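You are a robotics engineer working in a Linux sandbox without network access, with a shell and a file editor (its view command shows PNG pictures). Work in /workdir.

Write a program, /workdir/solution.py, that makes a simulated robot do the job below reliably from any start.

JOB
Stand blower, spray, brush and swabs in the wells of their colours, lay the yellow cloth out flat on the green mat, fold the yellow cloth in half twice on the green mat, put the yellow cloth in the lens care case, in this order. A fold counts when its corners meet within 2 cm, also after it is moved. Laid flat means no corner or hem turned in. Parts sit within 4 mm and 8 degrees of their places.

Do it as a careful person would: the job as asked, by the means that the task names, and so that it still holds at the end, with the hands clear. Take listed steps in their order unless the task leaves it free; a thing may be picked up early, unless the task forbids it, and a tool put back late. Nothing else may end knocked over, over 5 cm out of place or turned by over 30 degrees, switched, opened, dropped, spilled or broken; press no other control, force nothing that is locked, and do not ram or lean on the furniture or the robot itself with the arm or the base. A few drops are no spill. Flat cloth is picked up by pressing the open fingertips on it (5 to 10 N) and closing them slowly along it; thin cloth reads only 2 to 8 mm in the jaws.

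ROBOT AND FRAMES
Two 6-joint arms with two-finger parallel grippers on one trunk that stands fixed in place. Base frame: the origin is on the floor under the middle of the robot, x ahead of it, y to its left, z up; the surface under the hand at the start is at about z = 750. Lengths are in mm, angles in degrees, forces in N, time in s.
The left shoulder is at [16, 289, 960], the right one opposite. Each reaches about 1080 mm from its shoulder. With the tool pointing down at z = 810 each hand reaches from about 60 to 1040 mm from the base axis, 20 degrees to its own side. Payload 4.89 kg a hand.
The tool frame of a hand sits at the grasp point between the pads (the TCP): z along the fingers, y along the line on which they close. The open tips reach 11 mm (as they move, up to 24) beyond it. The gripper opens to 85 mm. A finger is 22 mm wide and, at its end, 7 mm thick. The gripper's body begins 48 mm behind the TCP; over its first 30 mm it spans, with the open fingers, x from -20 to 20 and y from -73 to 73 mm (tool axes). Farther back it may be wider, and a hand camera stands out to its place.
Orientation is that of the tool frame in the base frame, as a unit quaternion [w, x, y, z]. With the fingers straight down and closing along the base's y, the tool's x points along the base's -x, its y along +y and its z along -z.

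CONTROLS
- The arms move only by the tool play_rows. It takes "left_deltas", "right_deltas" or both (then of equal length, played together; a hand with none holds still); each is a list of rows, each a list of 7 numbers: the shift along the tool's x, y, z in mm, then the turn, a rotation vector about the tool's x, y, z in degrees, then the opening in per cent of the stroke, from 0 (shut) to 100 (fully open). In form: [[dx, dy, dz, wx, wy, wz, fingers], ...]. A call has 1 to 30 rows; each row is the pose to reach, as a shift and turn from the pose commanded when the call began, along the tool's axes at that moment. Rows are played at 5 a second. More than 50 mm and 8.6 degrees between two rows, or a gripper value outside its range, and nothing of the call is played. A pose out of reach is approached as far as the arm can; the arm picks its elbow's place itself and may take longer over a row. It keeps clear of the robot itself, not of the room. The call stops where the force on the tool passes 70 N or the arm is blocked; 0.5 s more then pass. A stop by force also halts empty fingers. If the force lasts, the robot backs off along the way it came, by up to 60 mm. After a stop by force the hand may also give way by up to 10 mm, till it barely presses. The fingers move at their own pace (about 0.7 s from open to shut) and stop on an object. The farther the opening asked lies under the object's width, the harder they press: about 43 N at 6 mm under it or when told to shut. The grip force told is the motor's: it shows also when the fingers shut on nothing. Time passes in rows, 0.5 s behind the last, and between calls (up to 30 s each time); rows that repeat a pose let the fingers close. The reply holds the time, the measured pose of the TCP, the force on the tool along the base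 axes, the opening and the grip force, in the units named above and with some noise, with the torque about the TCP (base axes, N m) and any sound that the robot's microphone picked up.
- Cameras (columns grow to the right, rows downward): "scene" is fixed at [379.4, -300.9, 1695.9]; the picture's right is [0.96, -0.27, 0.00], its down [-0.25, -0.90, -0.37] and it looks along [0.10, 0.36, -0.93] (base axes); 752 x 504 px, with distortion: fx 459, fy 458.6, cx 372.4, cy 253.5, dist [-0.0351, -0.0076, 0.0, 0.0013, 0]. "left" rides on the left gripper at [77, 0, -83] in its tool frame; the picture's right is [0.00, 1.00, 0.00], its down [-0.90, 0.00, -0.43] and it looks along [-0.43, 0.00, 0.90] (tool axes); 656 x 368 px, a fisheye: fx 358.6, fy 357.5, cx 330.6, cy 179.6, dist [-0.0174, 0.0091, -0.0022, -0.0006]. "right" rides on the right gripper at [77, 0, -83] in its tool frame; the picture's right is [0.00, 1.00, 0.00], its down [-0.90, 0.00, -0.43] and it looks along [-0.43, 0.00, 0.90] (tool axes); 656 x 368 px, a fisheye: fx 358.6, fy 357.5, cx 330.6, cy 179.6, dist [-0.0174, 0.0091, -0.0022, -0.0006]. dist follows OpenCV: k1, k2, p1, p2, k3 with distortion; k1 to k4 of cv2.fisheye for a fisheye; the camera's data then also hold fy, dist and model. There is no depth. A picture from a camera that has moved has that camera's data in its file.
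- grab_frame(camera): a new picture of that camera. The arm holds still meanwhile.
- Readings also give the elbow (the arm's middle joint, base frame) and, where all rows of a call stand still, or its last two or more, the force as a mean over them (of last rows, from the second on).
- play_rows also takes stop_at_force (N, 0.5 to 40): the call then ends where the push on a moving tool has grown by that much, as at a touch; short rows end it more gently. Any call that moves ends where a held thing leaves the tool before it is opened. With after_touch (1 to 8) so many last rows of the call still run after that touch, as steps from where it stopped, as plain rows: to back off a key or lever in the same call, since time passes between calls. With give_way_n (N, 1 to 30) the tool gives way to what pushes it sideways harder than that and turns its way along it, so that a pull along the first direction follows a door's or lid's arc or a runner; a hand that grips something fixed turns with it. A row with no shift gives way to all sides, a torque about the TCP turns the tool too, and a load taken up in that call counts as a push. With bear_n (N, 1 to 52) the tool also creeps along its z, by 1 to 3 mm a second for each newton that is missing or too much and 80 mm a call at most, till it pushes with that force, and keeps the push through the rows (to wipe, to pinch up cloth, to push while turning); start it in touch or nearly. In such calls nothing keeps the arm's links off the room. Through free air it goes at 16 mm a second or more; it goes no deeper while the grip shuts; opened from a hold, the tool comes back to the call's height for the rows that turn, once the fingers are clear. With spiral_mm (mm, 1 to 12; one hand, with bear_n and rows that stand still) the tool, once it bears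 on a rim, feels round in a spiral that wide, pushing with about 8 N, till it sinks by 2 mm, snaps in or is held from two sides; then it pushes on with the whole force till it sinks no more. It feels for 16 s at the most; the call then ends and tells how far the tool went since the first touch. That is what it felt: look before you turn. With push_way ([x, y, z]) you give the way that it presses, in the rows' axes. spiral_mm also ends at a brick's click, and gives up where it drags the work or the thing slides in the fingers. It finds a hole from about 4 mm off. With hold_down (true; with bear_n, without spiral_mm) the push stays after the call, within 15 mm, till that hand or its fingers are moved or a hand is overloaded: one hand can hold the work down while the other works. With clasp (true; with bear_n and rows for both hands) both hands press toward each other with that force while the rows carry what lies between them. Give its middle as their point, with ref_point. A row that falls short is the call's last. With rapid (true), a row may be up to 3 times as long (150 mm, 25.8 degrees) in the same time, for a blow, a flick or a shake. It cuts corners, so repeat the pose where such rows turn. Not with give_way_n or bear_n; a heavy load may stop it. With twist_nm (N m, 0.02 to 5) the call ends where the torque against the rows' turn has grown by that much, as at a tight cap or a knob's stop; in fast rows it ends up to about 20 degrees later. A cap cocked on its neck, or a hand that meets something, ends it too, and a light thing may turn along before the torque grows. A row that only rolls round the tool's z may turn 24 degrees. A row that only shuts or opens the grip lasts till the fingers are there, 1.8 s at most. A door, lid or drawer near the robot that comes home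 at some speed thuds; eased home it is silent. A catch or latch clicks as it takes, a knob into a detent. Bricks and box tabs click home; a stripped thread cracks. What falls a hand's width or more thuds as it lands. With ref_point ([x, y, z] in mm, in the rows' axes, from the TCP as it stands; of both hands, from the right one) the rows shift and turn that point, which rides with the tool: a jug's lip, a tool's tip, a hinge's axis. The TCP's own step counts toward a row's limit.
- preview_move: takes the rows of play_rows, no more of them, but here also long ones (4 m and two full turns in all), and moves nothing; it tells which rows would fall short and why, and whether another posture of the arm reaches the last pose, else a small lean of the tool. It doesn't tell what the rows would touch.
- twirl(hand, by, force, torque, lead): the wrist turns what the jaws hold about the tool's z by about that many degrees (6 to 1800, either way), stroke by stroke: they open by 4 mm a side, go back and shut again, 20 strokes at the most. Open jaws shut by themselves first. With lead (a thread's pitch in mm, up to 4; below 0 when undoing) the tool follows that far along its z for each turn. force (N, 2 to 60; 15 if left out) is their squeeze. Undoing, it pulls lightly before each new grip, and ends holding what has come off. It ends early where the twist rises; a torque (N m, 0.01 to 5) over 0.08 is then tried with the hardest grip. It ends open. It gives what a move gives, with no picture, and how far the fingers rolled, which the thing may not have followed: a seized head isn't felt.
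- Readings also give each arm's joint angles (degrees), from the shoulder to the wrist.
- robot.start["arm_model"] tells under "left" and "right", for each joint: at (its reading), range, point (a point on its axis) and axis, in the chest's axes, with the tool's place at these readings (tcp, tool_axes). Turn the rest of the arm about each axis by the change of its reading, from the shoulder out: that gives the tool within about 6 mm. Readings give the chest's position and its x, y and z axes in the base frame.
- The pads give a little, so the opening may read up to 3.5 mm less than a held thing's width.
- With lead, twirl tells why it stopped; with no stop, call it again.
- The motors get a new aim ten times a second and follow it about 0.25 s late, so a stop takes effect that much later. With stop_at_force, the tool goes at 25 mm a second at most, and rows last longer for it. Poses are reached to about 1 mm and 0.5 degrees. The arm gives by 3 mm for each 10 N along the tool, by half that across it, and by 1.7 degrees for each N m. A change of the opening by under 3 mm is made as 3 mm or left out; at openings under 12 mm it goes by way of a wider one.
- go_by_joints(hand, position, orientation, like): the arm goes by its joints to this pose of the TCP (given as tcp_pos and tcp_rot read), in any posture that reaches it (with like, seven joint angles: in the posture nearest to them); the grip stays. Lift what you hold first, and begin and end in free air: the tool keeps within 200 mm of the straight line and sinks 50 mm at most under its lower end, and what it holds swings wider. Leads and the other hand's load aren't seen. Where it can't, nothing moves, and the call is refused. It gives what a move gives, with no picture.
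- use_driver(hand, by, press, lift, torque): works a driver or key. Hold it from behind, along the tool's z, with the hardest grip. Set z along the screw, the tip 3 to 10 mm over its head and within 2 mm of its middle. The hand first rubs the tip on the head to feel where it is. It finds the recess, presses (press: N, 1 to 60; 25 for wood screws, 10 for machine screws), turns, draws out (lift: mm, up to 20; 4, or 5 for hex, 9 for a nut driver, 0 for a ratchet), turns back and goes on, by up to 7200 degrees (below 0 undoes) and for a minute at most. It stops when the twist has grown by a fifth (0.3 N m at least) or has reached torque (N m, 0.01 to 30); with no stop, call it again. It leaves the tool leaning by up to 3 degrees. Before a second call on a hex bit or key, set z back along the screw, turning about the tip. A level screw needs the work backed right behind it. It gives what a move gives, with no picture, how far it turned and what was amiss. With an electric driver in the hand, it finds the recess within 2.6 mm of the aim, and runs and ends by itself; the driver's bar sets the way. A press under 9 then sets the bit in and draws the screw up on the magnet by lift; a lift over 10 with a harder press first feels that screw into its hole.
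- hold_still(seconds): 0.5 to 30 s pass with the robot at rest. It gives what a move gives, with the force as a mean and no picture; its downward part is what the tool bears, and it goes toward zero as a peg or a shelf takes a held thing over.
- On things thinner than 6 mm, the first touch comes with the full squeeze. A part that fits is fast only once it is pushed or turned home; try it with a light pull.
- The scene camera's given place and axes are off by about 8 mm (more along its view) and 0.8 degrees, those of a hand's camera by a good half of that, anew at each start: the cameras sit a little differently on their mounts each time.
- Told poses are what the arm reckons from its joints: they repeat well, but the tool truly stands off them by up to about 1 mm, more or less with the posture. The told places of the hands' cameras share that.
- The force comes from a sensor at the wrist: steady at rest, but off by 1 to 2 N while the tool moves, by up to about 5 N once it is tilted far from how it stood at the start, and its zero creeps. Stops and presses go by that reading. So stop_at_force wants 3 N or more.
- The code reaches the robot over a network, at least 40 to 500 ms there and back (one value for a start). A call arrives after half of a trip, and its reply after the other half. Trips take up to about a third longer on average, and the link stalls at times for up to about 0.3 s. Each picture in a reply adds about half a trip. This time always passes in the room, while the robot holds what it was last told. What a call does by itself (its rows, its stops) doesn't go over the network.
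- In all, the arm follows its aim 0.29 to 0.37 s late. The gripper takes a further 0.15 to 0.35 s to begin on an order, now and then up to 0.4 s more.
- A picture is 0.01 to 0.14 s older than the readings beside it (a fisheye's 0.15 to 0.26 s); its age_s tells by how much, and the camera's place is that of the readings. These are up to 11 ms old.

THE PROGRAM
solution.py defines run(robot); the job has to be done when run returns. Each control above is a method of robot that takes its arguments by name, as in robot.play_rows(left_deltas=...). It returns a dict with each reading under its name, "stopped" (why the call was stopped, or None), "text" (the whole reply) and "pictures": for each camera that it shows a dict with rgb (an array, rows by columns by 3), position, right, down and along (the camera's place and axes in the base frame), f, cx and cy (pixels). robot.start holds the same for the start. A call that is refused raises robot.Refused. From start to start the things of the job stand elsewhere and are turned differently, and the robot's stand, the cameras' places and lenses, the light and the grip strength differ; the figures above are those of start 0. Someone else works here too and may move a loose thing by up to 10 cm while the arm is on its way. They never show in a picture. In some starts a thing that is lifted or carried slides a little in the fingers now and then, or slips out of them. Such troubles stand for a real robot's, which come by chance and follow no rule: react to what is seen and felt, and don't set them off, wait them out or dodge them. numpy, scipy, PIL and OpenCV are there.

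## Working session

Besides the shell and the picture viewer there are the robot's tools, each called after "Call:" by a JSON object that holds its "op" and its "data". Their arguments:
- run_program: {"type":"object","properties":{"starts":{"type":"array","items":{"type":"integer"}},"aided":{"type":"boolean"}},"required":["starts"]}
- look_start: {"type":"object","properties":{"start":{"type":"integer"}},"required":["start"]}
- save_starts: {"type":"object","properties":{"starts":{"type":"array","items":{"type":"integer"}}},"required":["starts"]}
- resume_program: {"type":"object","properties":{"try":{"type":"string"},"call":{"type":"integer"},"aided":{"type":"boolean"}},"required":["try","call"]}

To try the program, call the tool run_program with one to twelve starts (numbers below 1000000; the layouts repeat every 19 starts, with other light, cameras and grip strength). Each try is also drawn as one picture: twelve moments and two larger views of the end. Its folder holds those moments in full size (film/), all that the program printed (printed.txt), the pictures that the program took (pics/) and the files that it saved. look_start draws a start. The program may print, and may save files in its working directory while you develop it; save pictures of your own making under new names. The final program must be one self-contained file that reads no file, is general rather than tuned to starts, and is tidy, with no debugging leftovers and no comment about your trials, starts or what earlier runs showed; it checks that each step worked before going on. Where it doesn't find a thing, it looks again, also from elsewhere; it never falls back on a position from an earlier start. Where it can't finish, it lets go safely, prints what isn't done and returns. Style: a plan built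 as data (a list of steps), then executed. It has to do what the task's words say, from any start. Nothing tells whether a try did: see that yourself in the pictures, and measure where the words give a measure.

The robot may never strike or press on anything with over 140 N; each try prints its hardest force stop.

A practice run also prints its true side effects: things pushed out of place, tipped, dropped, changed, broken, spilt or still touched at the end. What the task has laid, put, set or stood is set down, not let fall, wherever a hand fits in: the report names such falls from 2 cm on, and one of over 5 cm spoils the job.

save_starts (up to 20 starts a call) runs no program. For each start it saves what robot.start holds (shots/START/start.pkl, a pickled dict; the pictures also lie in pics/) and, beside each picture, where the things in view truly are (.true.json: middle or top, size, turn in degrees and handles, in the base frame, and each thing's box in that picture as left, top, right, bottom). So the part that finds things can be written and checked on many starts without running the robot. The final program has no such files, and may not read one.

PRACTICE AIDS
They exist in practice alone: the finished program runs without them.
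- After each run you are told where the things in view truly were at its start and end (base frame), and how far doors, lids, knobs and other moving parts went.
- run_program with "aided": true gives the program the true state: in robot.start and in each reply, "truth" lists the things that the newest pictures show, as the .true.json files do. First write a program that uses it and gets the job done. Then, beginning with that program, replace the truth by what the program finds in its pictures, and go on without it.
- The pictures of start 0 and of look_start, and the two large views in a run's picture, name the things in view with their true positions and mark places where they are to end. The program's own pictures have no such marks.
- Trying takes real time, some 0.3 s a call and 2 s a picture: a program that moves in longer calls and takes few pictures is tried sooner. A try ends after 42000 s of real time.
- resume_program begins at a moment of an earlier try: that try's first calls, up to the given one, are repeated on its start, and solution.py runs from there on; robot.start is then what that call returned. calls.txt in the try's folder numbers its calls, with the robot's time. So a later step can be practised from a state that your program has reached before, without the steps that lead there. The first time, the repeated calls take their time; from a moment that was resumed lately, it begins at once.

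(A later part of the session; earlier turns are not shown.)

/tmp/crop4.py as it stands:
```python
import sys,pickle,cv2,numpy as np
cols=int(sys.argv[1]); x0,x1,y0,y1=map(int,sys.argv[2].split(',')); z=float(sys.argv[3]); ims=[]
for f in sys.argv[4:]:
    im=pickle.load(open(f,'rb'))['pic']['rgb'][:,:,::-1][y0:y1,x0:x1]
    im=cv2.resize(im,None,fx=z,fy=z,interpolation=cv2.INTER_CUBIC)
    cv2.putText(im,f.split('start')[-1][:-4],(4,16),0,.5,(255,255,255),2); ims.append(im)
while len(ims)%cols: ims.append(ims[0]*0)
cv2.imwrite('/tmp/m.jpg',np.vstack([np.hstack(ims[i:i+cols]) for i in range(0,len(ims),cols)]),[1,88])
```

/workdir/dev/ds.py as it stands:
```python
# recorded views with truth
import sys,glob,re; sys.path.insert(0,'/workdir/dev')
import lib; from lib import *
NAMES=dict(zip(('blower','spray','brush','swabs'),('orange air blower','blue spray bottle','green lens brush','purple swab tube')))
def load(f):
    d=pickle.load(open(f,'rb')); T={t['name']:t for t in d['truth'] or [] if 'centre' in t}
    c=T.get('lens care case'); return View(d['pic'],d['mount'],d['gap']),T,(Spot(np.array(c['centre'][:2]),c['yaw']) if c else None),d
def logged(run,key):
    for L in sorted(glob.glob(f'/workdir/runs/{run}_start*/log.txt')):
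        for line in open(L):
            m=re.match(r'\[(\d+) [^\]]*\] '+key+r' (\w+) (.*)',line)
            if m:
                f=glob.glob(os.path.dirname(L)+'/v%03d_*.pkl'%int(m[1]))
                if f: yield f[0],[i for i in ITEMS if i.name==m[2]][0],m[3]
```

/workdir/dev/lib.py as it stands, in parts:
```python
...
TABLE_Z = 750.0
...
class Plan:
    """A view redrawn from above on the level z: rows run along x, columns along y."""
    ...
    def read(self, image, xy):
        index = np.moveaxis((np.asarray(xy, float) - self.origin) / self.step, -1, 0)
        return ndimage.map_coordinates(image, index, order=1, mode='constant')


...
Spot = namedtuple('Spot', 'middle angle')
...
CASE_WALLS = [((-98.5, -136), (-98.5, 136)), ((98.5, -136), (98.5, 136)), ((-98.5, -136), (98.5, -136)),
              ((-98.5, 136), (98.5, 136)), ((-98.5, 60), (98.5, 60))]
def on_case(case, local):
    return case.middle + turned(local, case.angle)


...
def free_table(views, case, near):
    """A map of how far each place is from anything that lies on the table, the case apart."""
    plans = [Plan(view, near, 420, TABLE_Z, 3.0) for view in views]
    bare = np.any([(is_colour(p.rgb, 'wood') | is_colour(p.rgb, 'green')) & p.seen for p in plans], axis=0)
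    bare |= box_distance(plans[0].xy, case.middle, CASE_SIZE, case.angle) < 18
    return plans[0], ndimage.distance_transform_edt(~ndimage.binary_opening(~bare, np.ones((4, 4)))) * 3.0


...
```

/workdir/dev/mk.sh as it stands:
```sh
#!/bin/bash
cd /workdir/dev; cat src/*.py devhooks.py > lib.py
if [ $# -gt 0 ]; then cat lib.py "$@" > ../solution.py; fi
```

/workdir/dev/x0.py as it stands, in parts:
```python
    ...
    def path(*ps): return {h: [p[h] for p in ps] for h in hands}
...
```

```bash
cd /workdir; cat dev/src/30_motion.py; sed -n 350,362p runs/044_start231/calls.txt | cut -c1-400
```

```text
# ---------------------------------------------------------------- the robot

OPEN = 85.0
POINTING_DOWN = Rot.from_matrix(np.diag([-1.0, 1.0, -1.0]))
CAMERA_BACK, CAMERA_UP = 77.0, 83.0
OUTWARD = {'left': 1.0, 'right': -1.0}

# yaw: heading from the camera to the fingers, which close across it; lean: where the fingertips point.
Pose = namedtuple('Pose', 'pos yaw gap lean', defaults=[(0.0, 0.0)])


class Slipped(Exception):
    """What a hand held has left it."""


class Blocked(Exception):
    """A move ended against something."""


def rotation(pose):
    tilt = Rot.from_rotvec([pose.lean[1], -pose.lean[0], 0], degrees=True)
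    return tilt * Rot.from_euler('z', pose.yaw, degrees=True) * POINTING_DOWN


def pose_at(pos, turn, like):
    """A place and a rotation as a pose, with the gap of another and the yaw that is nearest to its own."""
    axis = turn.apply([0, 0, 1])
    lean = axis[:2] / max(norm(axis[:2]), 1e-9) * np.degrees(np.arccos(np.clip(-axis[2], -1, 1)))
    yaw = -np.degrees((rotation(Pose(None, 0.0, 0.0, lean)).inv() * turn).as_rotvec()[2])
    return Pose(pos, wrap(yaw, like.yaw), like.gap, lean)


def between(a, b, share):
    return Pose(*(np.asarray(p, float) + (np.asarray(q, float) - p) * share for p, q in zip(a, b)))


def tip_reach(gap):
    """How far the fingertips stand out beyond the grasp point."""
    return 24 - 13 * (gap / OPEN) ** 2.5


def other(hand):
    return HANDS[1 - HANDS.index(hand)]


class Rig:
    """The two arms and three cameras, moved by poses in the base frame."""

    def __init__(self, robot):
        self.robot = robot
        self.readings = dict(robot.start)
        self.mounts = {}
        chest = np.array(robot.start['chest position'])
        self.shoulder = {hand: chest + robot.start['arm_model'][hand]['point'][0] for hand in HANDS}
        self.aim = {hand: Pose(None, 0.0, min(self.width(hand), OPEN)) for hand in HANDS}
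        for hand in HANDS:
            self.sync(hand)

    def pos(self, hand):
        return np.array(self.readings[hand + '_tcp_pos'], float)

    def force(self, hand):
        return np.array(self.readings[hand + '_contact_force'], float)

    def width(self, hand):
        return self.readings[hand + '_width']

    def sync(self, hand, pressing=0.0):
        """Takes the measured pose as the commanded one; a pressing arm has given way."""
        w, x, y, z = self.readings[hand + '_tcp_rot']
        turn = Rot.from_quat([x, y, z, w])
        self.aim[hand] = pose_at(self.pos(hand) + turn.apply([0, 0, 0.3 * pressing]), turn, self.aim[hand])

    def bearing(self, hand, xy):
        """The heading of the arm when its hand is over a place."""
        way = np.asarray(xy)[:2] - self.shoulder[hand][:2]
        return heading(way) + OUTWARD[hand] * np.degrees(np.arcsin(min(133 / norm(way), 1)))

    def reaches(self, hand, pose, margin=12.0):
        axis = rotation(pose).apply([0, 0, 1])
        wrist = np.asarray(pose.pos) - 242 * axis
        bearing = self.bearing(hand, wrist)
        normal = at(unit(bearing + 90), 0)
        link = np.cross(axis, normal)
        knuckle = wrist - 100 * link / norm(link) - self.shoulder[hand]
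        span = norm(knuckle - normal * (knuckle @ normal))
        return 150 < span < 817 - margin and abs(pose.yaw - bearing) < 165

    def yaws(self, hand, xy, yaw, period=180.0):
        """The equivalent yaws that the wrist can take over a place, the nearest to its present one first."""
        choices = wrap(yaw, 0, period) + period * np.arange(-4, 5)
        return sorted(choices[np.abs(choices - self.bearing(hand, xy)) < 160], key=lambda y: abs(y - self.aim[hand].yaw))

    def move(self, paths, step=45.0, hold=0, **options):
        """Moves hands together through equally many poses each; True if a touch that was asked for ended it."""
        rows = {hand: [self.aim[hand]] for hand in paths}
        for leg in zip(*paths.values()):
            starts = [rows[hand][-1] for hand in paths]
            count = max(max(norm(np.asarray(b.pos) - a.pos) / step,
                            (abs(b.yaw - a.yaw) + norm(np.asarray(b.lean) - a.lean)) / 8.0, 1)
                        for a, b in zip(starts, leg))
            count = int(np.ceil(count))
            for hand, a, b in zip(paths, starts, leg):
                rows[hand] += [between(a, b, k / count) for k in range(1, count + 1)]
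        rows = {hand: poses[1:] + poses[-1:] * hold for hand, poses in rows.items()}
        for _ in range(12):
            left = len(next(iter(rows.values())))
            if not left:
                return False
            size = int(np.ceil(left / np.ceil(left / 30)))
            played = self.play({hand: poses[:size] for hand, poses in rows.items()}, options)
            if played is None:
                return True
            rows = {hand: poses[played:] for hand, poses in rows.items()}
        raise Blocked('the move does not come to its end')

    def deltas(self, rows):
        """Poses for each hand as the robot takes them."""
        deltas = {}
        for hand, poses in rows.items():
            start, back = self.aim[hand].pos, rotation(self.aim[hand]).inv()
            deltas[hand + '_deltas'] = [
                [*back.apply(pose.pos - start).tolist(), *(back * rotation(pose)).as_rotvec(degrees=True).tolist(),
                 float(np.clip(pose.gap / OPEN * 100, 0, 100))] for pose in poses]
        return deltas

    def play(self, rows, options):
        """Plays one call and tells how many of its rows are done; None after a touch that was asked for."""
        holders = [hand for hand in rows if self.aim[hand].gap < max(7, self.width(hand) - 2)]
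        reply = self.robot.play_rows(**self.deltas(rows), **options)
        self.readings.update(reply)
        stopped = reply['stopped']
        for hand, poses in rows.items():
            self.aim[hand] = poses[-1]
            if stopped or 'bear_n' in options or norm(self.pos(hand) - poses[-1].pos) > 8:
                self.sync(hand, 0.0 if stopped else options.get('bear_n', 0.0))
        note('move', stopped, options, *[(hand, self.pos(hand), self.force(hand), self.width(hand)) for hand in rows])
        if not stopped:
            return len(poses)
        if 'left the tool' in stopped:
            pressing = 'bear_n' in options and 'spiral_mm' not in options
            if pressing or all(self.pinches(hand) for hand in holders):     # only some cloth has settled at the jaws
                return int(re.search(r'row (\d+)', stopped)[1]) - 1
            raise Slipped(stopped)
        if 'stop_at_force' in options or 'spiral_mm' in options:
            return None
        raise Blocked(stopped)

    def pinches(self, hand):
        """Whether jaws that are told to shut have something thin between them."""
        return self.aim[hand].gap < 7 and self.width(hand) > 0.3

    def go(self, hand, *poses, **options):
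        return self.move({hand: poses}, **options)

    def changed(self, hand, rise=0.0, **parts):
        """The hand's commanded pose with some parts changed."""
        pose = self.aim[hand]._replace(**parts)
        return pose._replace(pos=pose.pos + np.array([0, 0, rise]))

    def over(self, hand, pose, height):
        """Up to a height, across at that height and down to a pose."""
        now = self.aim[hand]
        top = max(height, pose.pos[2])
        return [now._replace(pos=at(now.pos, max(now.pos[2], height))), pose._replace(pos=at(pose.pos, top)), pose]

    def settle(self, *hands):
        self.move({hand: [self.aim[hand]] for hand in hands}, hold=1)

    def picture(self, camera):
        return self.robot.grab_frame(camera=camera)['pictures'][camera]

    def view(self, camera, pressing=0.0):
        """A new picture; a hand that takes one is at rest, so its pose is read anew."""
        if camera in HANDS:
            self.sync(camera, pressing)
        return View(self.picture(camera), self.mounts.get(camera), self.width(camera) if camera in HANDS else OPEN)


def camera_over(xy, height, yaw, back=0.0):
    """The pose that has the hand's camera at a height, `back` short of a place."""
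    return Pose(at(np.asarray(xy) + unit(yaw) * (CAMERA_BACK - back), height - CAMERA_UP), yaw, OPEN)
350 835.7 s play_rows
351 836.0 s grab_frame
352 839.1 s play_rows
353 841.2 s play_rows
354 843.2 s play_rows
355 844.8 s play_rows
356 848.5 s play_rows
357 849.9 s play_rows
358 852.3 s play_rows
359 853.4 s play_rows
360 856.6 s play_rows
361 856.8 s grab_frame
362 861.3 s play_rows
```

```bash
cd /workdir; python3 /tmp/crop4.py 2 0,656,0,368 1.3 runs/044_start231/v349_left.pkl runs/044_start231/v351_left.pkl runs/044_start231/v361_left.pkl runs/044_start231/v367_left.pkl; grep -h "spiral " runs/04[0-4]*/log.txt | wc -l; grep -h "\] depth " runs/04[0-4]*/log.txt | wc -l
```

```text
37
94
```

View /tmp/m.jpg

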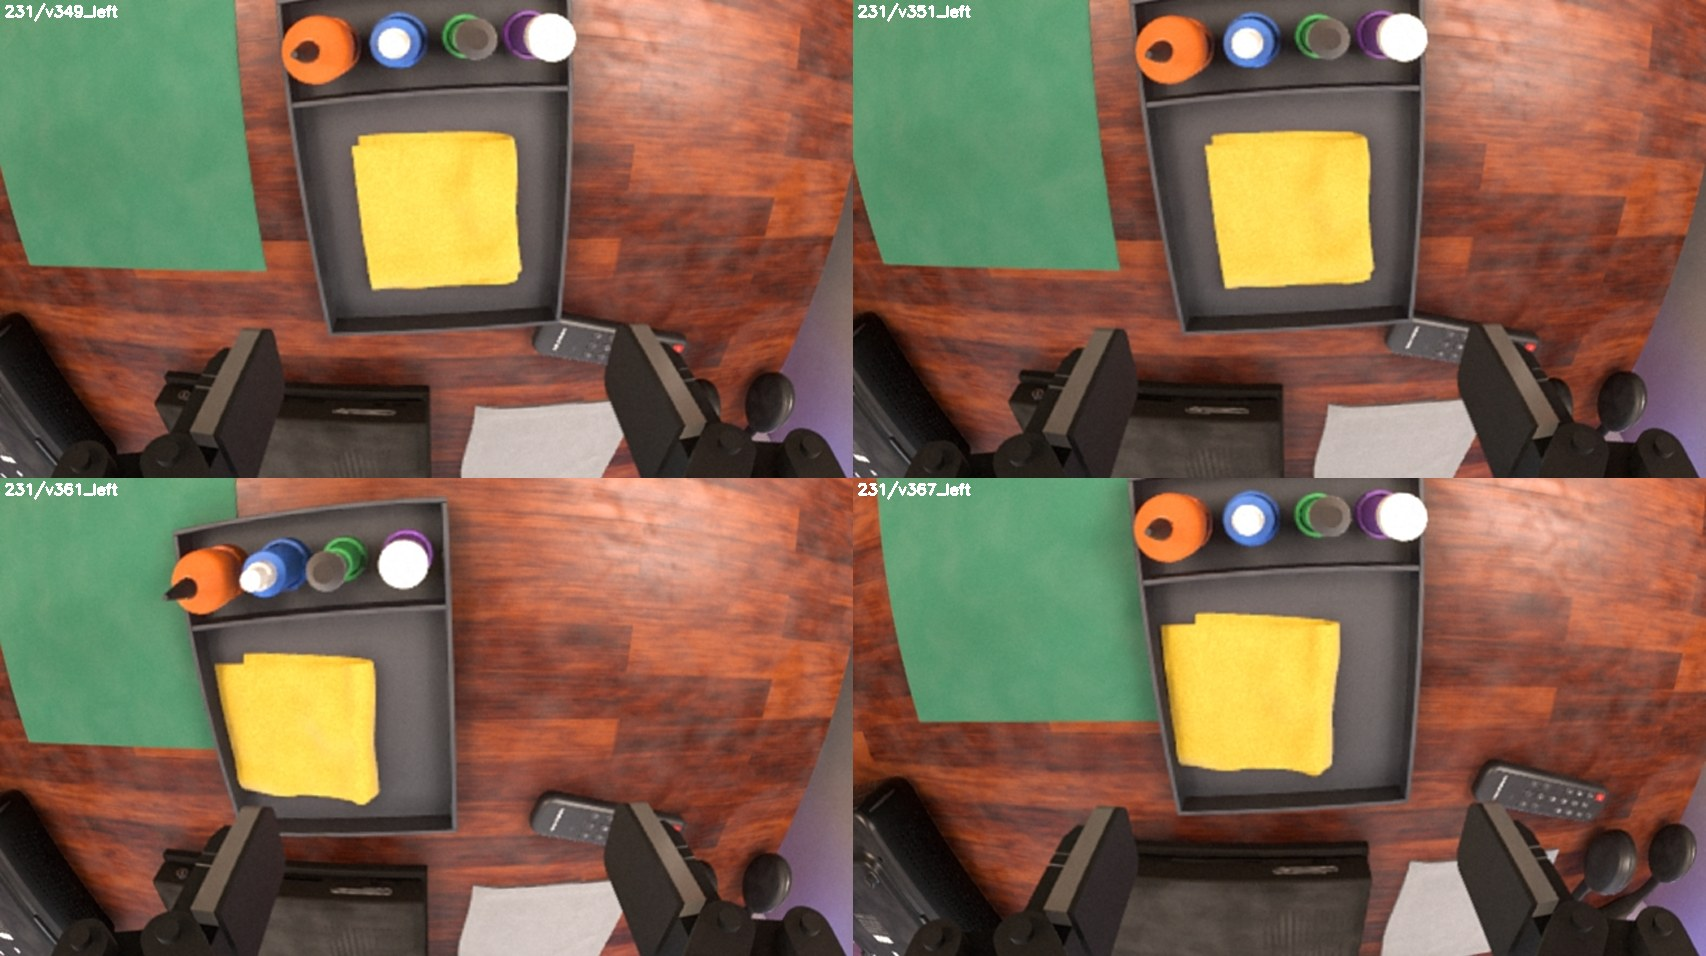

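```bash
cd /workdir; grep -n "DONE stand the swabs" -A40 runs/044_start231/log.txt | cut -c1-250 | head -44; python3 /tmp/crop4.py 2 0,656,0,368 1.3 runs/044_start231/v176_left.pkl runs/044_start231/v178_left.pkl runs/044_start231/v181_left.pkl runs/044_start231/v191_left.pkl
```

```text
256:[174 428.6|1492] DONE stand the swabs in its well
257-[174 428.6|1492] STATE 4
258-[175 433.3|1500] move None {} ('left', array([ 777.5,  338.8, 1067. ]), array([-0.9, -0.3, -0.2]), 84.8)
259-[176 433.3|1502] view left
260-[176 433.3|1503] case [789.57 278.99  92.88] 2.28 0.55
261-[177 437.7|1511] move None {} ('left', array([ 838.4,  450.3, 1037.1]), array([-0.6,  0. , -0.4]), 84.8)
262-[178 437.7|1513] view left
263-[179 437.7|1515] view scene
264-[179 437.7|1516] shift [-40.  90.] 98.49
265-[180 442.2|1524] move None {} ('left', array([ 761. ,  279.7, 1017.1]), array([-0.5,  0.3, -0.3]), 84.8)
266-[181 442.2|1526] view left
267-[181 442.2|1526] case [789.46 279.16  92.84] 2.6 0.76
268-[182 445.5|1533] move None {} ('left', array([839. , 183.4, 810.9]), array([-1. , -0.2, -0.1]), 24.1)
269-[183 447.7|1537] move None {'stop_at_force': 6} ('left', array([839.1, 183.1, 784.4]), array([-0.6,  0.2, -0.2]), 24.1)
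270-[184 449.8|1543] move None {} ('left', array([838.8, 183.1, 784.4]), array([-4.3,  0.5,  0.2]), 4.0)
271-[185 451.3|1550] move None {} ('left', array([839.7, 183.7, 786.9]), array([-1.4,  0. , -4.7]), 4.0)
272-[186 455.1|1567] move None {} ('left', array([799.6, 272.8, 789. ]), array([-0.5,  0.3, -5.8]), 4.0)
273-[187 456.5|1572] move None {} ('left', array([800.2, 272.6, 785.2]), array([-0.6,  0.6, -5.3]), 4.0)
274-[188 458.1|1577] move None {} ('left', array([799.2, 272.8, 785.1]), array([-0.6,  0.6, -0.9]), 24.1)
275-[189 459.2|1579] move None {} ('left', array([798.7, 272.7, 824.7]), array([-0.6,  0.5, -0.6]), 24.1)
276-[190 461.8|1583] move None {} ('left', array([ 761.4,  278.9, 1017. ]), array([-1. ,  0.3, -0.6]), 85.2)
277-[191 461.8|1586] view left
278-[191 461.8|1586] case [749.42 368.99  93.14] 2.25 0.51
279-[191 461.8|1586] DONE make room on the mat
280-[191 461.8|1586] STATE 5
281-[192 466.6|1595] move None {} ('left', array([809.3, 375. , 996.5]), array([-0.3, -0.1, -0.1]), 85.2)
282-[193 466.6|1597] view left
283-[193 466.6|1597] case [749.72 369.72  93.31] 2.82 0.8
284-[193 466.6|1597] stands blower 0.54 [0.15 0.1 ] 0.67
285-[193 466.6|1597] stands spray 0.3 [ 0.31 -0.12] 0.91
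286-[193 466.6|1597] stands brush 17.28 [-0.08  0.12] 0.63
287-[194 469.7|1603] move None {} ('left', array([771.7, 371.3, 927. ]), array([-0.5,  0.3,  0.1]), 85.2)
288-[195 469.7|1605] view left
289-[195 469.7|1605] case [749.83 369.76  93.29] 2.66 0.72
290-[195 469.7|1605] stands brush 14.32 [-0.41 -0.69] 0.73
291-[196 473.5|1611] move None {} ('left', array([531.9, 356.9, 927. ]), array([-0.1, -0.1, -0.5]), 85.2)
292-[197 473.5|1614] view left
293-[197 473.5|1614] case [749.3  369.6   93.18] 2.47 0.78
294-[197 473.5|1614] stands brush 3.77 [0.45 0.11] 0.83
295-[197 473.5|1614] stands swabs 0.89 [ 0.14 -0.01] 0.94
296-[197 473.5|1614] DONE check the items before the cloth
```

View /tmp/m.jpg

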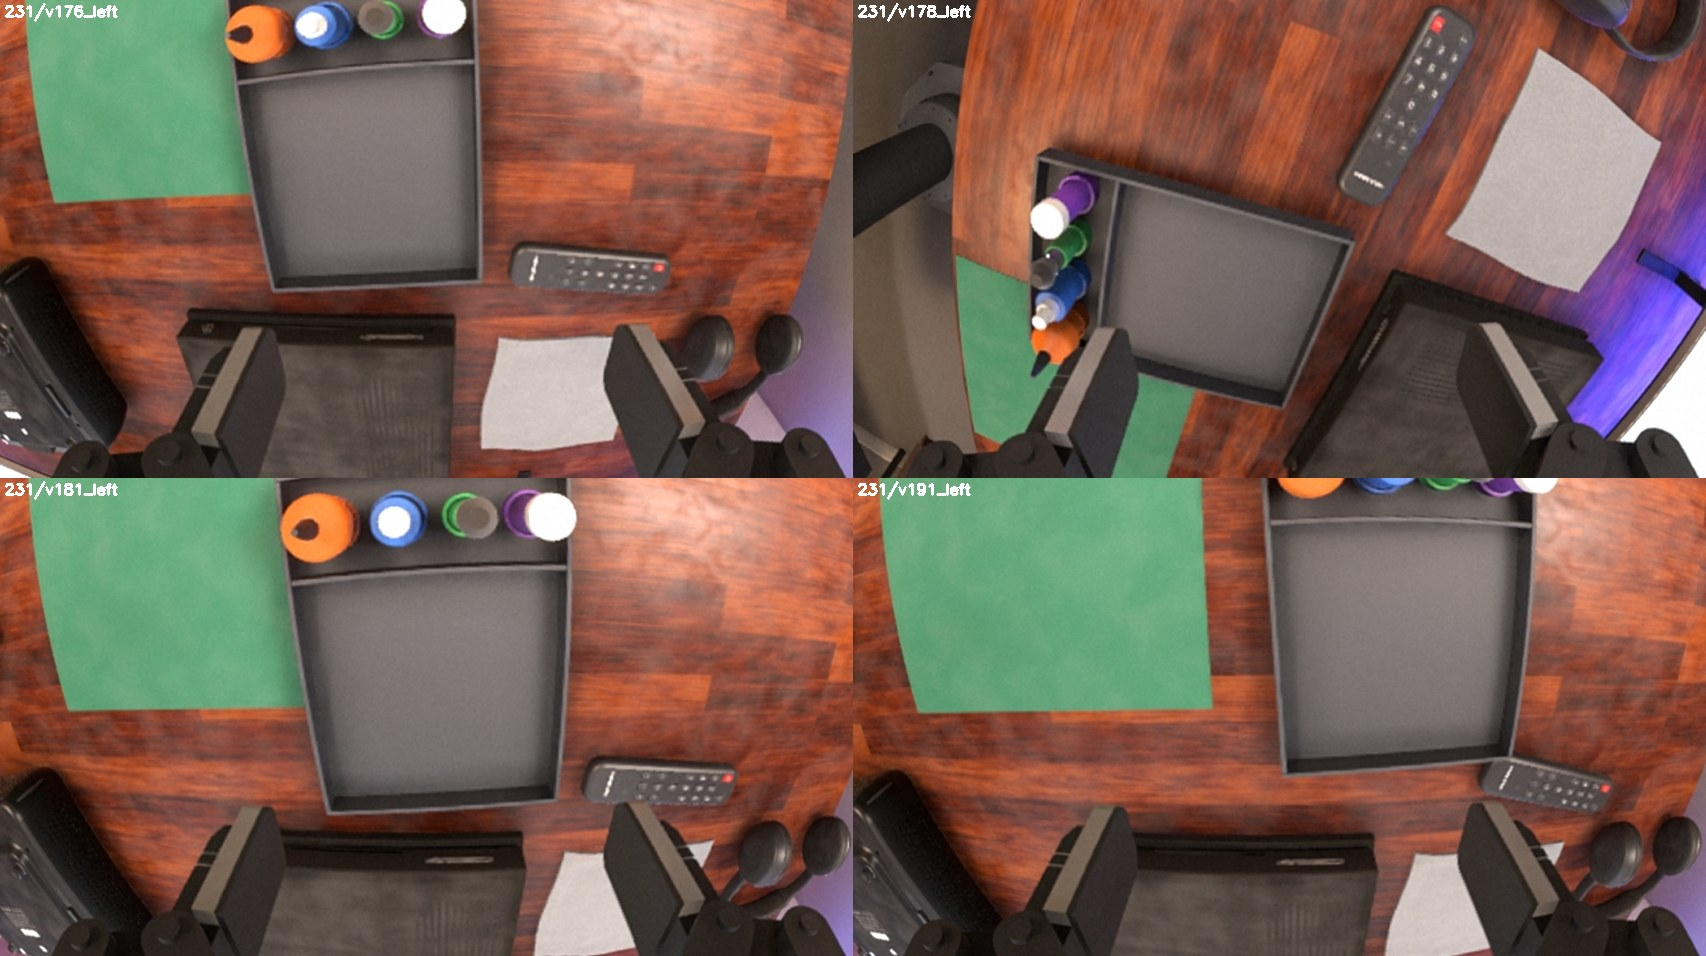

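```bash
cd /workdir; grep -H "\] shift" runs/04[0-4]*/log.txt | cut -c1-120; for s in 228 229 233 234 239 240 241; do echo == $s; grep -A16 "DONE put the cloth in the case" runs/044_start$s/log.txt | grep "move\|case" | cut -c1-150 | head -12; done; sed -n 1,140p dev/src/10_camera.py | grep -n "def is_colour" -A32; grep -n "def is_colour" -B22 -A22 dev/src/20_vision.py
```

```text
runs/041_start171/log.txt:[17 47.0|199] shift [  0. 110.] 111.82
runs/041_start172/log.txt:[17 43.8|193] shift [  0. 130.] 130.0
runs/041_start173/log.txt:[17 49.4|196] shift [ 0. 45.] 45.0
runs/041_start176/log.txt:[17 45.3|187] shift [ 0. 40.] 40.0
runs/041_start178/log.txt:[17 44.0|168] shift [  0. 150.] 150.54
runs/041_start179/log.txt:[17 49.3|193] shift [  0. 135.] 135.0
runs/041_start184/log.txt:[17 46.8|200] shift [  0. 140.] 140.0
runs/041_start188/log.txt:[17 44.0|161] shift [ 0. 80.] 80.0
runs/042_start209/log.txt:[122 250.3|1175] shift [-10. 110.] 111.11
runs/042_start211/log.txt:[104 237.6|1128] shift [ 0. 50.] 50.0
runs/042_start214/log.txt:[104 261.9|1274] shift [ 0. 50.] 51.82
runs/042_start216/log.txt:[157 332.9|1527] shift [  0. 150.] 150.0
runs/042_start217/log.txt:[79 189.2|890] shift [  0. 135.] 135.0
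runs/042_start222/log.txt:[121 323.1|1807] shift [  0. 135.] 135.0
runs/042_start223/log.txt:[80 206.8|1064] shift [  0. 135.] 137.94
runs/042_start226/log.txt:[78 175.1|829] shift [ 0. 80.] 80.0
runs/043_start171/log.txt:[17 48.5|235] shift [  0. 110.] 111.96
runs/043_start172/log.txt:[17 43.7|185] shift [  0. 130.] 130.0
runs/043_start176/log.txt:[17 46.5|223] shift [ 0. 40.] 40.0
runs/043_start179/log.txt:[17 51.9|237] shift [  0. 135.] 135.0
runs/043_start184/log.txt:[17 48.3|240] shift [  0. 140.] 140.0
runs/043_start188/log.txt:[17 45.6|231] shift [ 0. 80.] 80.0
runs/043_start195/log.txt:[17 49.4|233] shift [ 0. 40.] 42.96
runs/044_start228/log.txt:[79 191.2|608] shift [  0. 110.] 114.43
runs/044_start229/log.txt:[80 214.3|727] shift [  0. 130.] 132.03
runs/044_start229/log.txt:[321 739.0|4370] shift [  0. 135.] 135.0
runs/044_start231/log.txt:[179 437.7|1516] shift [-40.  90.] 98.49
runs/044_start231/log.txt:[372 876.3|4672] shift [-10.  80.] 86.57
runs/044_start233/log.txt:[93 220.5|716] shift [ 0. 40.] 43.83
runs/044_start234/log.txt:[119 294.6|963] shift [ 40. 110.] 120.05
runs/044_start237/log.txt:[117 272.6|893] shift [  0. 115.] 115.0
runs/044_start239/log.txt:[256 639.8|1929] shift [  0. 135.] 135.0
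runs/044_start241/log.txt:[118 277.3|989] shift [  0. 140.] 140.0
runs/044_start245/log.txt:[80 197.5|605] shift [ 0. 80.] 80.0
== 228
[205 473.2|2849] DONE put the cloth in the case
[206 476.0|2855] move None {} ('left', array([ 550. ,  349. , 1016.9]), array([ 0. , -0.1, -0.2]), 85.1)
[207 476.0|2858] case [578.61 348.68  -0.2 ] 2.22 0.75
[208 479.4|2864] move None {} ('left', array([579.1, 212.1, 810.9]), array([-0.3,  0.5,  0.6]), 23.9)
[209 481.5|2870] move None {'stop_at_force': 6} ('left', array([579.2, 212. , 784.9]), array([0.1, 0.3, 0.2]), 23.9)
[210 483.6|2879] move None {} ('left', array([579.4, 212.1, 784.8]), array([0.7, 1.8, 0.3]), 3.9)
[211 485.3|2890] move None {} ('left', array([579.3, 211.9, 787.9]), array([-0.1,  0.4, -3.6]), 3.9)
[212 489.3|2929] move None {} ('left', array([579.9, 106.2, 789.8]), array([-1. ,  6.2,  0.9]), 3.9)
[213 490.6|2935] move None {} ('left', array([580. , 105.9, 789.7]), array([-2. ,  6.3,  7.6]), 3.9)
[214 493.4|2947] move None {} ('left', array([579.9, 105.6, 790.8]), array([ 0. ,  1.3, -0.7]), 23.9)
[215 494.5|2949] move None {} ('left', array([579.5, 105.1, 825.1]), array([ 0.2,  0.2, -0.7]), 23.9)
[216 497.7|2955] move None {} ('left', array([ 550.4,  347.9, 1017.2]), array([-0.6, -0.2, -0.3]), 85.1)
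== 229
[300 699.5|4198] DONE put the cloth in the case
[301 702.5|4204] move None {} ('left', array([ 533.9,  305. , 1016.6]), array([ 0.3,  0. , -0.6]), 85.3)
[302 702.5|4207] case [561.76 304.86  68.73] 1.81 0.77
[303 705.8|4214] move None {} ('left', array([568.1, 195.6, 811.6]), array([0.8, 0.8, 0.1]), 24.0)
[304 707.9|4218] move None {'stop_at_force': 6} ('left', array([567.8, 195.6, 785.6]), array([ 0.4,  0.8, -0.1]), 24.0)
[305 709.6|4227] move None {} ('left', array([567.7, 196.1, 785.8]), array([0.1, 2. , 0.1]), 4.1)
[306 711.1|4235] move None {} ('left', array([567.7, 196.3, 788.9]), array([ 0.5,  0.5, -5. ]), 4.1)
[307 715.7|4293] move None {} ('left', array([569.5,  66.1, 790.2]), array([ 0.5,  1.4, -4.6]), 4.1)
[308 717.0|4302] move None {} ('left', array([569.1,  66.1, 787.2]), array([ 1.4,  0.1, -1.3]), 4.1)
[309 718.7|4312] move None {} ('left', array([569.1,  66.1, 786.1]), array([-0.4,  1.1, -0.3]), 24.0)
[310 719.8|4315] move None {} ('left', array([568.9,  66.5, 826.3]), array([ 0. ,  0.2, -0.9]), 24.0)
[311 722.9|4323] move None {} ('left', array([ 533.9,  304.8, 1017.5]), array([ 0.3, -0.7,  0.4]), 85.3)
== 233
[231 514.9|3113] DONE put the cloth in the case
[232 517.4|3119] move None {} ('left', array([ 619.9,  370.9, 1017.1]), array([-0.5, -1.7, -0.7]), 85.2)
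[233 517.4|3121] case [648.65 370.68  19.99] 2.12 0.76
[234 520.7|3128] move None {} ('left', array([695.3, 242.3, 811.1]), array([ 0.5, -2.1,  0. ]), 24.0)
[235 522.7|3133] move None {'stop_at_force': 6} ('left', array([695.2, 242.4, 785. ]), array([ 0.6, -2.1, -0.8]), 24.0)
[236 524.5|3144] move None {} ('left', array([694.6, 243.6, 785. ]), array([ 0.3,  0.8, -0.3]), 4.0)
[237 526.0|3153] move None {} ('left', array([695.8, 242.6, 788.3]), array([ 1.4, -1.9, -3.7]), 4.0)
[238 528.2|3176] move None {} ('left', array([693.3, 206. , 789. ]), array([ 0.2, -2. , -4.1]), 4.0)
[239 529.5|3185] move None {} ('left', array([693.8, 206.1, 785.7]), array([-0.5, -2.2,  2. ]), 4.0)
[240 531.1|3190] move None {} ('left', array([693.8, 206.1, 785.5]), array([ 0. , -1.2, -1.2]), 24.0)
[241 532.1|3193] move None {} ('left', array([693.4, 206.4, 824.8]), array([-0.7, -2. , -1. ]), 24.0)
[242 535.0|3199] move None {} ('left', array([ 621.2,  371. , 1017.4]), array([ 0.5, -2.5, -1.4]), 85.2)
== 234
[272 612.4|3402] DONE put the cloth in the case
[273 614.9|3408] move None {} ('left', array([ 783.5,  292.1, 1016.6]), array([-1.2,  0.5, -0.5]), 85.3)
[274 614.9|3410] case [811.73 292.91 246.51] 1.9 0.81
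[275 618.0|3418] move None {} ('left', array([732.4, 220.4, 811.4]), array([-1.2,  0.5, -0.1]), 24.4)
[276 620.0|3423] move None {'stop_at_force': 6} ('left', array([732.5, 220.4, 784.8]), array([-1. ,  0.6,  0.2]), 24.4)
[277 621.8|3432] move None {} ('left', array([732.6, 220.2, 784.9]), array([ 0.4,  0. , -0.2]), 4.1)
[278 623.2|3440] move None {} ('left', array([732.4, 220. , 787.6]), array([-1.3,  0.8, -4.3]), 4.1)
[279 627.4|3465] move None {} ('left', array([692.8, 110.9, 788.9]), array([-2.2,  0.7, -5.2]), 4.1)
[280 628.6|3472] move None {} ('left', array([692.6, 111.2, 785.9]), array([-2. ,  0.4, -2.5]), 4.1)
[281 630.0|3479] move None {} ('left', array([692.9, 111.3, 785. ]), array([-1.2,  0.5,  0. ]), 23.9)
[282 630.9|3481] move None {} ('left', array([692.4, 111.8, 824.6]), array([-1.8,  1.2, -1. ]), 23.9)
[283 633.9|3489] move None {} ('left', array([ 783.9,  293. , 1017.2]), array([-1.3,  0.1, -0.7]), 85.3)
== 239
[414 1003.1|4619] DONE put the cloth in the case
[415 1006.2|4626] move None {} ('left', array([ 612.6,  415.3, 1016.7]), array([-0.7,  0.5,  0.6]), 84.9)
[416 1006.2|4628] case [640.58 414.79 216.1 ] 2.13 0.8
[417 1010.5|4638] move None {} ('left', array([534.8, 393.3, 811.2]), array([-0.5,  0.9,  0. ]), 23.9)
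[418 1012.7|4644] move None {'stop_at_force': 6} ('left', array([534.8, 393.6, 784.7]), array([-0.7,  0.4,  0.4]), 23.9)
[419 1014.7|4654] move None {} ('left', array([535.1, 393.7, 784.8]), array([0.4, 1.2, 0.4]), 3.9)
[420 1016.3|4662] move None {} ('left', array([534.9, 393.6, 787.7]), array([-0.4,  1.1, -3.9]), 3.9)
[421 1021.0|4694] move None {} ('left', array([536. , 259.8, 789. ]), array([-0.8,  3. , -2.5]), 3.9)
[422 1022.4|4703] move None {} ('left', array([535.7, 259.6, 786.7]), array([-0.5,  2.5, -0.2]), 3.9)
[423 1025.1|4713] move None {} ('left', array([535.7, 259.9, 786.9]), array([-0.4,  0.9,  0.1]), 23.9)
[424 1026.3|4716] move None {} ('left', array([535.9, 258.8, 824.9]), array([-0.5,  0.5, -0.1]), 23.9)
[425 1029.8|4724] move None {} ('left', array([ 612.4,  414.5, 1016.9]), array([-1.2,  0.6,  0.1]), 84.9)
== 240
[220 456.5|3025] DONE put the cloth in the case
[220 456.5|3025] DONE put the case back in its place
[221 459.4|3031] move None {} ('left', array([595.3, 385.1, 996.7]), array([-0.2, -0.3,  0.1]), 85.2)
[222 459.4|3033] case [569.45 439.76  29.15] 2.15 0.84
[223 462.2|3039] move None {} ('left', array([566.4, 406.8, 996.9]), array([ 0.6, -0.9, -0.3]), 85.2)
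[224 462.2|3041] case [569.21 439.87  29.15] 2.21 0.71
== 241
[352 774.2|4594] DONE put the cloth in the case
[353 776.7|4599] move None {} ('left', array([ 657.9,  372.6, 1017.2]), array([-0.6, -0.3,  0.2]), 85.1)
[354 776.7|4602] case [685.72 371.85  17.94] 2.11 0.74
[355 780.0|4609] move None {} ('left', array([727.3, 243. , 811.2]), array([-0.3, -0.9, -0.3]), 24.4)
[356 782.0|4615] move None {'stop_at_force': 6} ('left', array([727.1, 242.9, 785.1]), array([-0.6, -0.7,  0.4]), 24.4)
[357 783.8|4623] move None {} ('left', array([726.9, 243.2, 785.1]), array([-1.6,  0.9,  1.2]), 3.9)
[358 785.2|4635] move None {} ('left', array([727.8, 242.8, 787.9]), array([ 0.7, -1.5, -4.2]), 3.9)
[359 789.8|4698] move None {} ('left', array([727. , 104.9, 789.1]), array([-0.8,  0.4, -3.4]), 3.9)
[360 791.0|4710] move None {} ('left', array([728.1, 105.1, 786.4]), array([ 3.5, -1.5, -0.2]), 3.9)
[361 793.2|4726] move None {} ('left', array([727.6, 104.9, 786.9]), array([-0.5, -0.7, -0.1]), 24.1)
[362 794.2|4728] move None {} ('left', array([727.3, 105. , 825.1]), array([-0.4,  0.1, -0.4]), 24.1)
[363 797.4|4734] move None {} ('left', array([ 657.4,  372. , 1016.9]), array([ 0.2, -0.2, -0.5]), 84.8)
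1-
2-
3-# ---------------------------------------------------------------- colours
4-
5-# Hue range (0 to 180, may wrap), least saturation, least brightness.
6-COLOURS = {
7-    'wood': (170, 15, 45, 30),
8-    'orange': (5, 18, 120, 70),
9-    'yellow': (18, 36, 70, 45),
10-    'green': (40, 88, 70, 25),
11-    'blue': (98, 120, 80, 35),
12-    'purple': (128, 165, 70, 30),
13-}
14-
15-
16:def is_colour(rgb, name):
17-    low, high, saturation, brightness = COLOURS[name]
18-    h, s, v = cv2.split(cv2.cvtColor(rgb, cv2.COLOR_RGB2HSV))
19-    hue = (h >= low) & (h <= high) if low < high else (h >= low) | (h <= high)
20-    return hue & (s >= saturation) & (v >= brightness)
21-
22-
23-def ramp(x, low, high):
24-    return np.clip((x - low) / (high - low), 0, 1).astype(np.float32)
25-
26-
27-def likeness(rgb, name):
28-    """How much each pixel looks like the paint of an item or of its well, 0 to 1."""
29-    soft = cv2.GaussianBlur(rgb, (0, 0), 0.7)
30-    r, g, b = np.moveaxis(soft.astype(np.float32) + 4, -1, 0)
31-    top = np.maximum(np.maximum(r, g), b)
32-    colourless = ramp((top - np.minimum(np.minimum(r, g), b)) / top, 0.42, 0.25)
33-    if name == 'plain':
34-        return colourless
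35-    if name == 'dark':
36-        return ramp(r / np.median(r), 0.75, 0.45)
37-    if name == 'orange':
38-        hue, wood = (g - b) / np.maximum(r - b, 1), is_colour(soft, 'wood')
```

```bash
cd /workdir/dev; ./mk.sh >/dev/null; cat > /tmp/ft.py <<'E'
import sys,pickle,re,glob,numpy as np,cv2
sys.path.insert(0,'/workdir/dev')
import lib as L
sys.modules['solution']=L
import __main__
for n in dir(L): setattr(__main__,n,getattr(L,n))
def load(p):
    return pickle.load(open(p,'rb'))
v=load('/workdir/runs/044_start231/v176_left.pkl'); print(type(v), getattr(v,'__dict__',{}).keys() if not isinstance(v,(dict,tuple)) else (v.keys() if isinstance(v,dict) else [type(x) for x in v]))
E
python3 /tmp/ft.py; cat devhooks.py | head -80; cat /tmp/zc.py | head -30
```

```text
<class 'dict'> dict_keys(['pic', 'mount', 'gap', 'aim', 'truth'])


# ---- dev hooks
import os, pickle, time, traceback
np.set_printoptions(precision=2, suppress=True, linewidth=250, legacy='1.25')
T0 = time.time()
DEV = {'calls': 0, 't': 0, 'log': None, 'truth': None}
def note(*a):
    if DEV['log']: print(f"[{DEV['calls']} {DEV['t']:.1f}|{time.time()-T0:.0f}]", *[round(float(x), 2) if isinstance(x, (float, np.floating)) else x for x in a], file=DEV['log'], flush=True)
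class Spy:
    def __init__(s, r): s.r = r; s.start = r.start; s.Refused = r.Refused; DEV['log'] = open('log.txt', 'w'); DEV['truth'] = r.start.get('truth')
    def __getattr__(s, n):
        def f(**k):
            rep = getattr(s.r, n)(**k); DEV['calls'] += 1; DEV['t'] = rep.get('time_s', DEV['t'])
            if 'truth' in rep: DEV['truth'] = rep['truth']
            return rep
        return f
_view = Rig.view
def _spyview(s, camera, *a):
    v = _view(s, camera, *a); note('view', camera)
    pickle.dump({'pic': dict(v.picture), 'mount': s.mounts.get(camera), 'gap': s.width(camera) if camera in HANDS else 85., 'aim': {h: tuple(s.aim[h]) for h in HANDS}, 'truth': DEV['truth']}, open(f"v{DEV['calls']:03d}_{camera}.pkl", 'wb'))
    return v
Rig.view = _spyview
def truth(name, top=False):
    for t in DEV['truth'] or []:
        if t['name'] == name and ('top' in t) == top: return t
def ct(tag=''):
    t = truth('yellow cloth')
    if t is None: return None
    oc = np.array(t['own_corners']); note('TRUE', tag, oc.astype(int).tolist(), 'open', t['lies_open'], 'top', t['top_z'], 'sides', norm(oc - np.roll(oc, -1, 0)).round().tolist()); return oc
def save_state(b, tag):
    d = {k: v for k, v in b.__dict__.items() if k not in ('rig', 'outlooks')}
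    d = {k: (('Spot', tuple(v)) if isinstance(v, Spot) else ('Cloth', tuple(v._replace(corners=[tuple(c) for c in v.corners]))) if isinstance(v, Cloth) else [i.name for i in v] if k == 'stood' else v) for k, v in d.items()}
    pickle.dump({'bench': d, 'mounts': b.rig.mounts, 'aim': {h: tuple(b.rig.aim[h]) for h in HANDS}, 'shoulder': b.rig.shoulder, 'readings': {k: v for k, v in b.rig.readings.items() if k != 'pictures'}}, open(f"state_{tag}.pkl", 'wb')); note('STATE', tag)
def load_state(robot, path):
    d = pickle.load(open(path, 'rb')); r = robot.start
    robot.start = {**d['readings'], **r}
    b = Bench(robot)
    for k, v in d['bench'].items():
        setattr(b, k, Spot(*v[1]) if isinstance(v, tuple) and str(v[0]) == 'Spot' else Cloth(*v[1])._replace(corners=[Corner(*c) for c in v[1][1]]) if isinstance(v, tuple) and str(v[0]) == 'Cloth' else [i for i in ITEMS if i.name in v] if k == 'stood' else v)
    b.rig.mounts = d['mounts']; b.rig.aim = {h: Pose(*d['aim'][h]) for h in HANDS}
    return b
START = int(os.getcwd().split('start')[-1].split('_')[0]) if 'start' in os.getcwd() else -1
def note_cloth(c):
    oc = ct('seen')
    note('outline', 'area', c.area / CLOTH_SIDE**2, c.middle, c.size, c.angle, [(k.tip.astype(int).tolist(), int(k.angle), round(float(k.rise), 1), -1 if oc is None else int(norm(oc[:, :2] - k.tip).min())) for k in c.corners])
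def spy(rig, h):
    aim = rig.aim[h]; rig.view(h); rig.aim[h] = aim
V = dict(tol2=22, flip=3, peer=False, fold2=[dict(start=-1, contact=6, lean=28, force=6, pin=0)] * 4, scoop=[dict(depth=d) for d in (29, 38, 24, 33)])
def peek(b, tag):
    b.rig.view('scene'); return ct(tag)
def gaps(oc):
    if oc is None: return None
    return [int(round(norm(oc[i] - oc[j]))) for i, j in itertools.combinations(range(4), 2)]
def inspect(b, spots, tag, level=MAT_Z):
    """spots: hand -> (xy, yaw)"""
    rig = b.rig
    for h in HANDS:
        if h not in spots: b.park(h)
    for back, height in ((110, 150), (45, 170)):
        rig.move({h: rig.over(h, camera_over(xy, level + height, yaw, back), 850) for h, (xy, yaw) in spots.items()}, hold=2)
        for h in spots: rig.view(h); note('INSPECT', tag, h, xy_list(spots[h][0]))
def xy_list(p): return [round(float(x), 1) for x in p]

def peer(b, level=MAT_Z):
    if not V['peer']: return
    rig = b.rig; xy = b.own_corners[0]; b.park('left')
    for yaw in (0, 90):
        pose = camera_over(xy, level + 135, yaw, 125)
        if rig.reaches('right', pose): rig.go('right', *rig.over('right', pose, 830), hold=2); rig.view('right'); note('PEER', xy_list(xy), yaw)
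import sys; sys.path.insert(0,'/workdir/dev')
from ds import *
# zc.py HALFPX ZOOM COLS file:x,y ...
H,Z,C=map(int,sys.argv[1:4]); tiles=[]
for a in sys.argv[4:]:
    f,k=a.split(':'); f=glob.glob('/workdir/runs/'+f+'*.pkl')[0]; v,T,c,d=load(f); t=[x for x in d['truth'] if x['name']=='yellow cloth'][0]; oc=np.array(t['own_corners'],float)
    k=norm(oc[:,:2]-np.array(eval(k))).argmin()
    uv=v.project(oc); m=uv[int(k)].round().astype(int); im=cv2.copyMakeBorder(v.rgb,H+1000,H+1000,H+1000,H+1000,cv2.BORDER_CONSTANT)[m[1]+1000:m[1]+1000+2*H,m[0]+1000:m[0]+1000+2*H]
    im=cv2.resize(im,None,fx=Z,fy=Z,interpolation=cv2.INTER_CUBIC)
    for j,p in enumerate(uv):
        q=((p-m+H+.5)*Z).astype(int); cv2.circle(im,tuple(q.tolist()),2,(255,0,0),-1); cv2.putText(im,f'{j}:{oc[j,2]-752:.0f}',(int(q[0])+4,int(q[1])-4),0,.45,(0,255,255),1)
    cv2.putText(im,f[18:-4],(3,12),0,.45,(255,255,255),1); tiles.append(im)
while len(tiles)%C: tiles.append(tiles[0]*0)
cv2.imwrite('/tmp/m.jpg',np.vstack([np.hstack(tiles[i:i+C]) for i in range(0,len(tiles),C)])[...,::-1])
```

```bash
cd /workdir/dev; cat ds.py; cat > /tmp/ft.py <<'E'
import sys; sys.path.insert(0,'/workdir/dev')
from ds import *
import re
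tiles=[]
for lg in sorted(glob.glob('/workdir/runs/04[24]_*/log.txt')):
    t=open(lg).read().split('\n')
    for i,l in enumerate(t):
        if '] shift' in l:
            n=int(l[1:].split()[0]); sh=np.array([float(x) for x in re.findall(r'-?\d+\.',l.split('shift')[1])[:2]])
            c=[x for x in t[:i] if '] case [' in x][-1]; cs=[float(x) for x in c.split('case [')[1].split(']')[0].split()]
            d=lg[:-7]; vs=[load(d+f'v{n-3:03d}_left.pkl')[0],load(d+f'v{n-1:03d}_left.pkl')[0],load(d+f'v{n:03d}_scene.pkl')[0]]
            case=Spot(np.array(cs[:2]),cs[2])
            plan,room=free_table(vs,case,case.middle+[0,60])
            im=plan.rgb.copy(); p2=Plan(vs[1],case.middle+[0,60],420,TABLE_Z,3.0); im[~plan.seen]=p2.rgb[~plan.seen]
            e=(room==0)&~ndimage.binary_erosion(room==0); im[e]=(0,255,255)
            rim=np.concatenate([on_case(case,np.linspace(a,b,80)) for a,b in CASE_WALLS[:4]])+sh
            ij=((rim-plan.origin)/3).astype(int).clip(0,im.shape[0]-1); im[ij[:,0],ij[:,1]]=(255,0,255)
            im=cv2.resize(im[::-1,::-1],None,fx=1.4,fy=1.4); cv2.putText(im,d[-13:],(3,14),0,.5,(255,255,255),1); tiles.append(im)
            break
while len(tiles)%5: tiles.append(tiles[0]*0)
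cv2.imwrite('/tmp/m.jpg',np.vstack([np.hstack(tiles[i:i+5]) for i in range(0,len(tiles),5)])[...,::-1])
E
python3 /tmp/ft.py
```

```text
# recorded views with truth
import sys,glob,re; sys.path.insert(0,'/workdir/dev')
import lib; from lib import *
NAMES=dict(zip(('blower','spray','brush','swabs'),('orange air blower','blue spray bottle','green lens brush','purple swab tube')))
def load(f):
    d=pickle.load(open(f,'rb')); T={t['name']:t for t in d['truth'] or [] if 'centre' in t}
    c=T.get('lens care case'); return View(d['pic'],d['mount'],d['gap']),T,(Spot(np.array(c['centre'][:2]),c['yaw']) if c else None),d
def logged(run,key):
    for L in sorted(glob.glob(f'/workdir/runs/{run}_start*/log.txt')):
        for line in open(L):
            m=re.match(r'\[(\d+) [^\]]*\] '+key+r' (\w+) (.*)',line)
            if m:
                f=glob.glob(os.path.dirname(L)+'/v%03d_*.pkl'%int(m[1]))
                if f: yield f[0],[i for i in ITEMS if i.name==m[2]][0],m[3]
```

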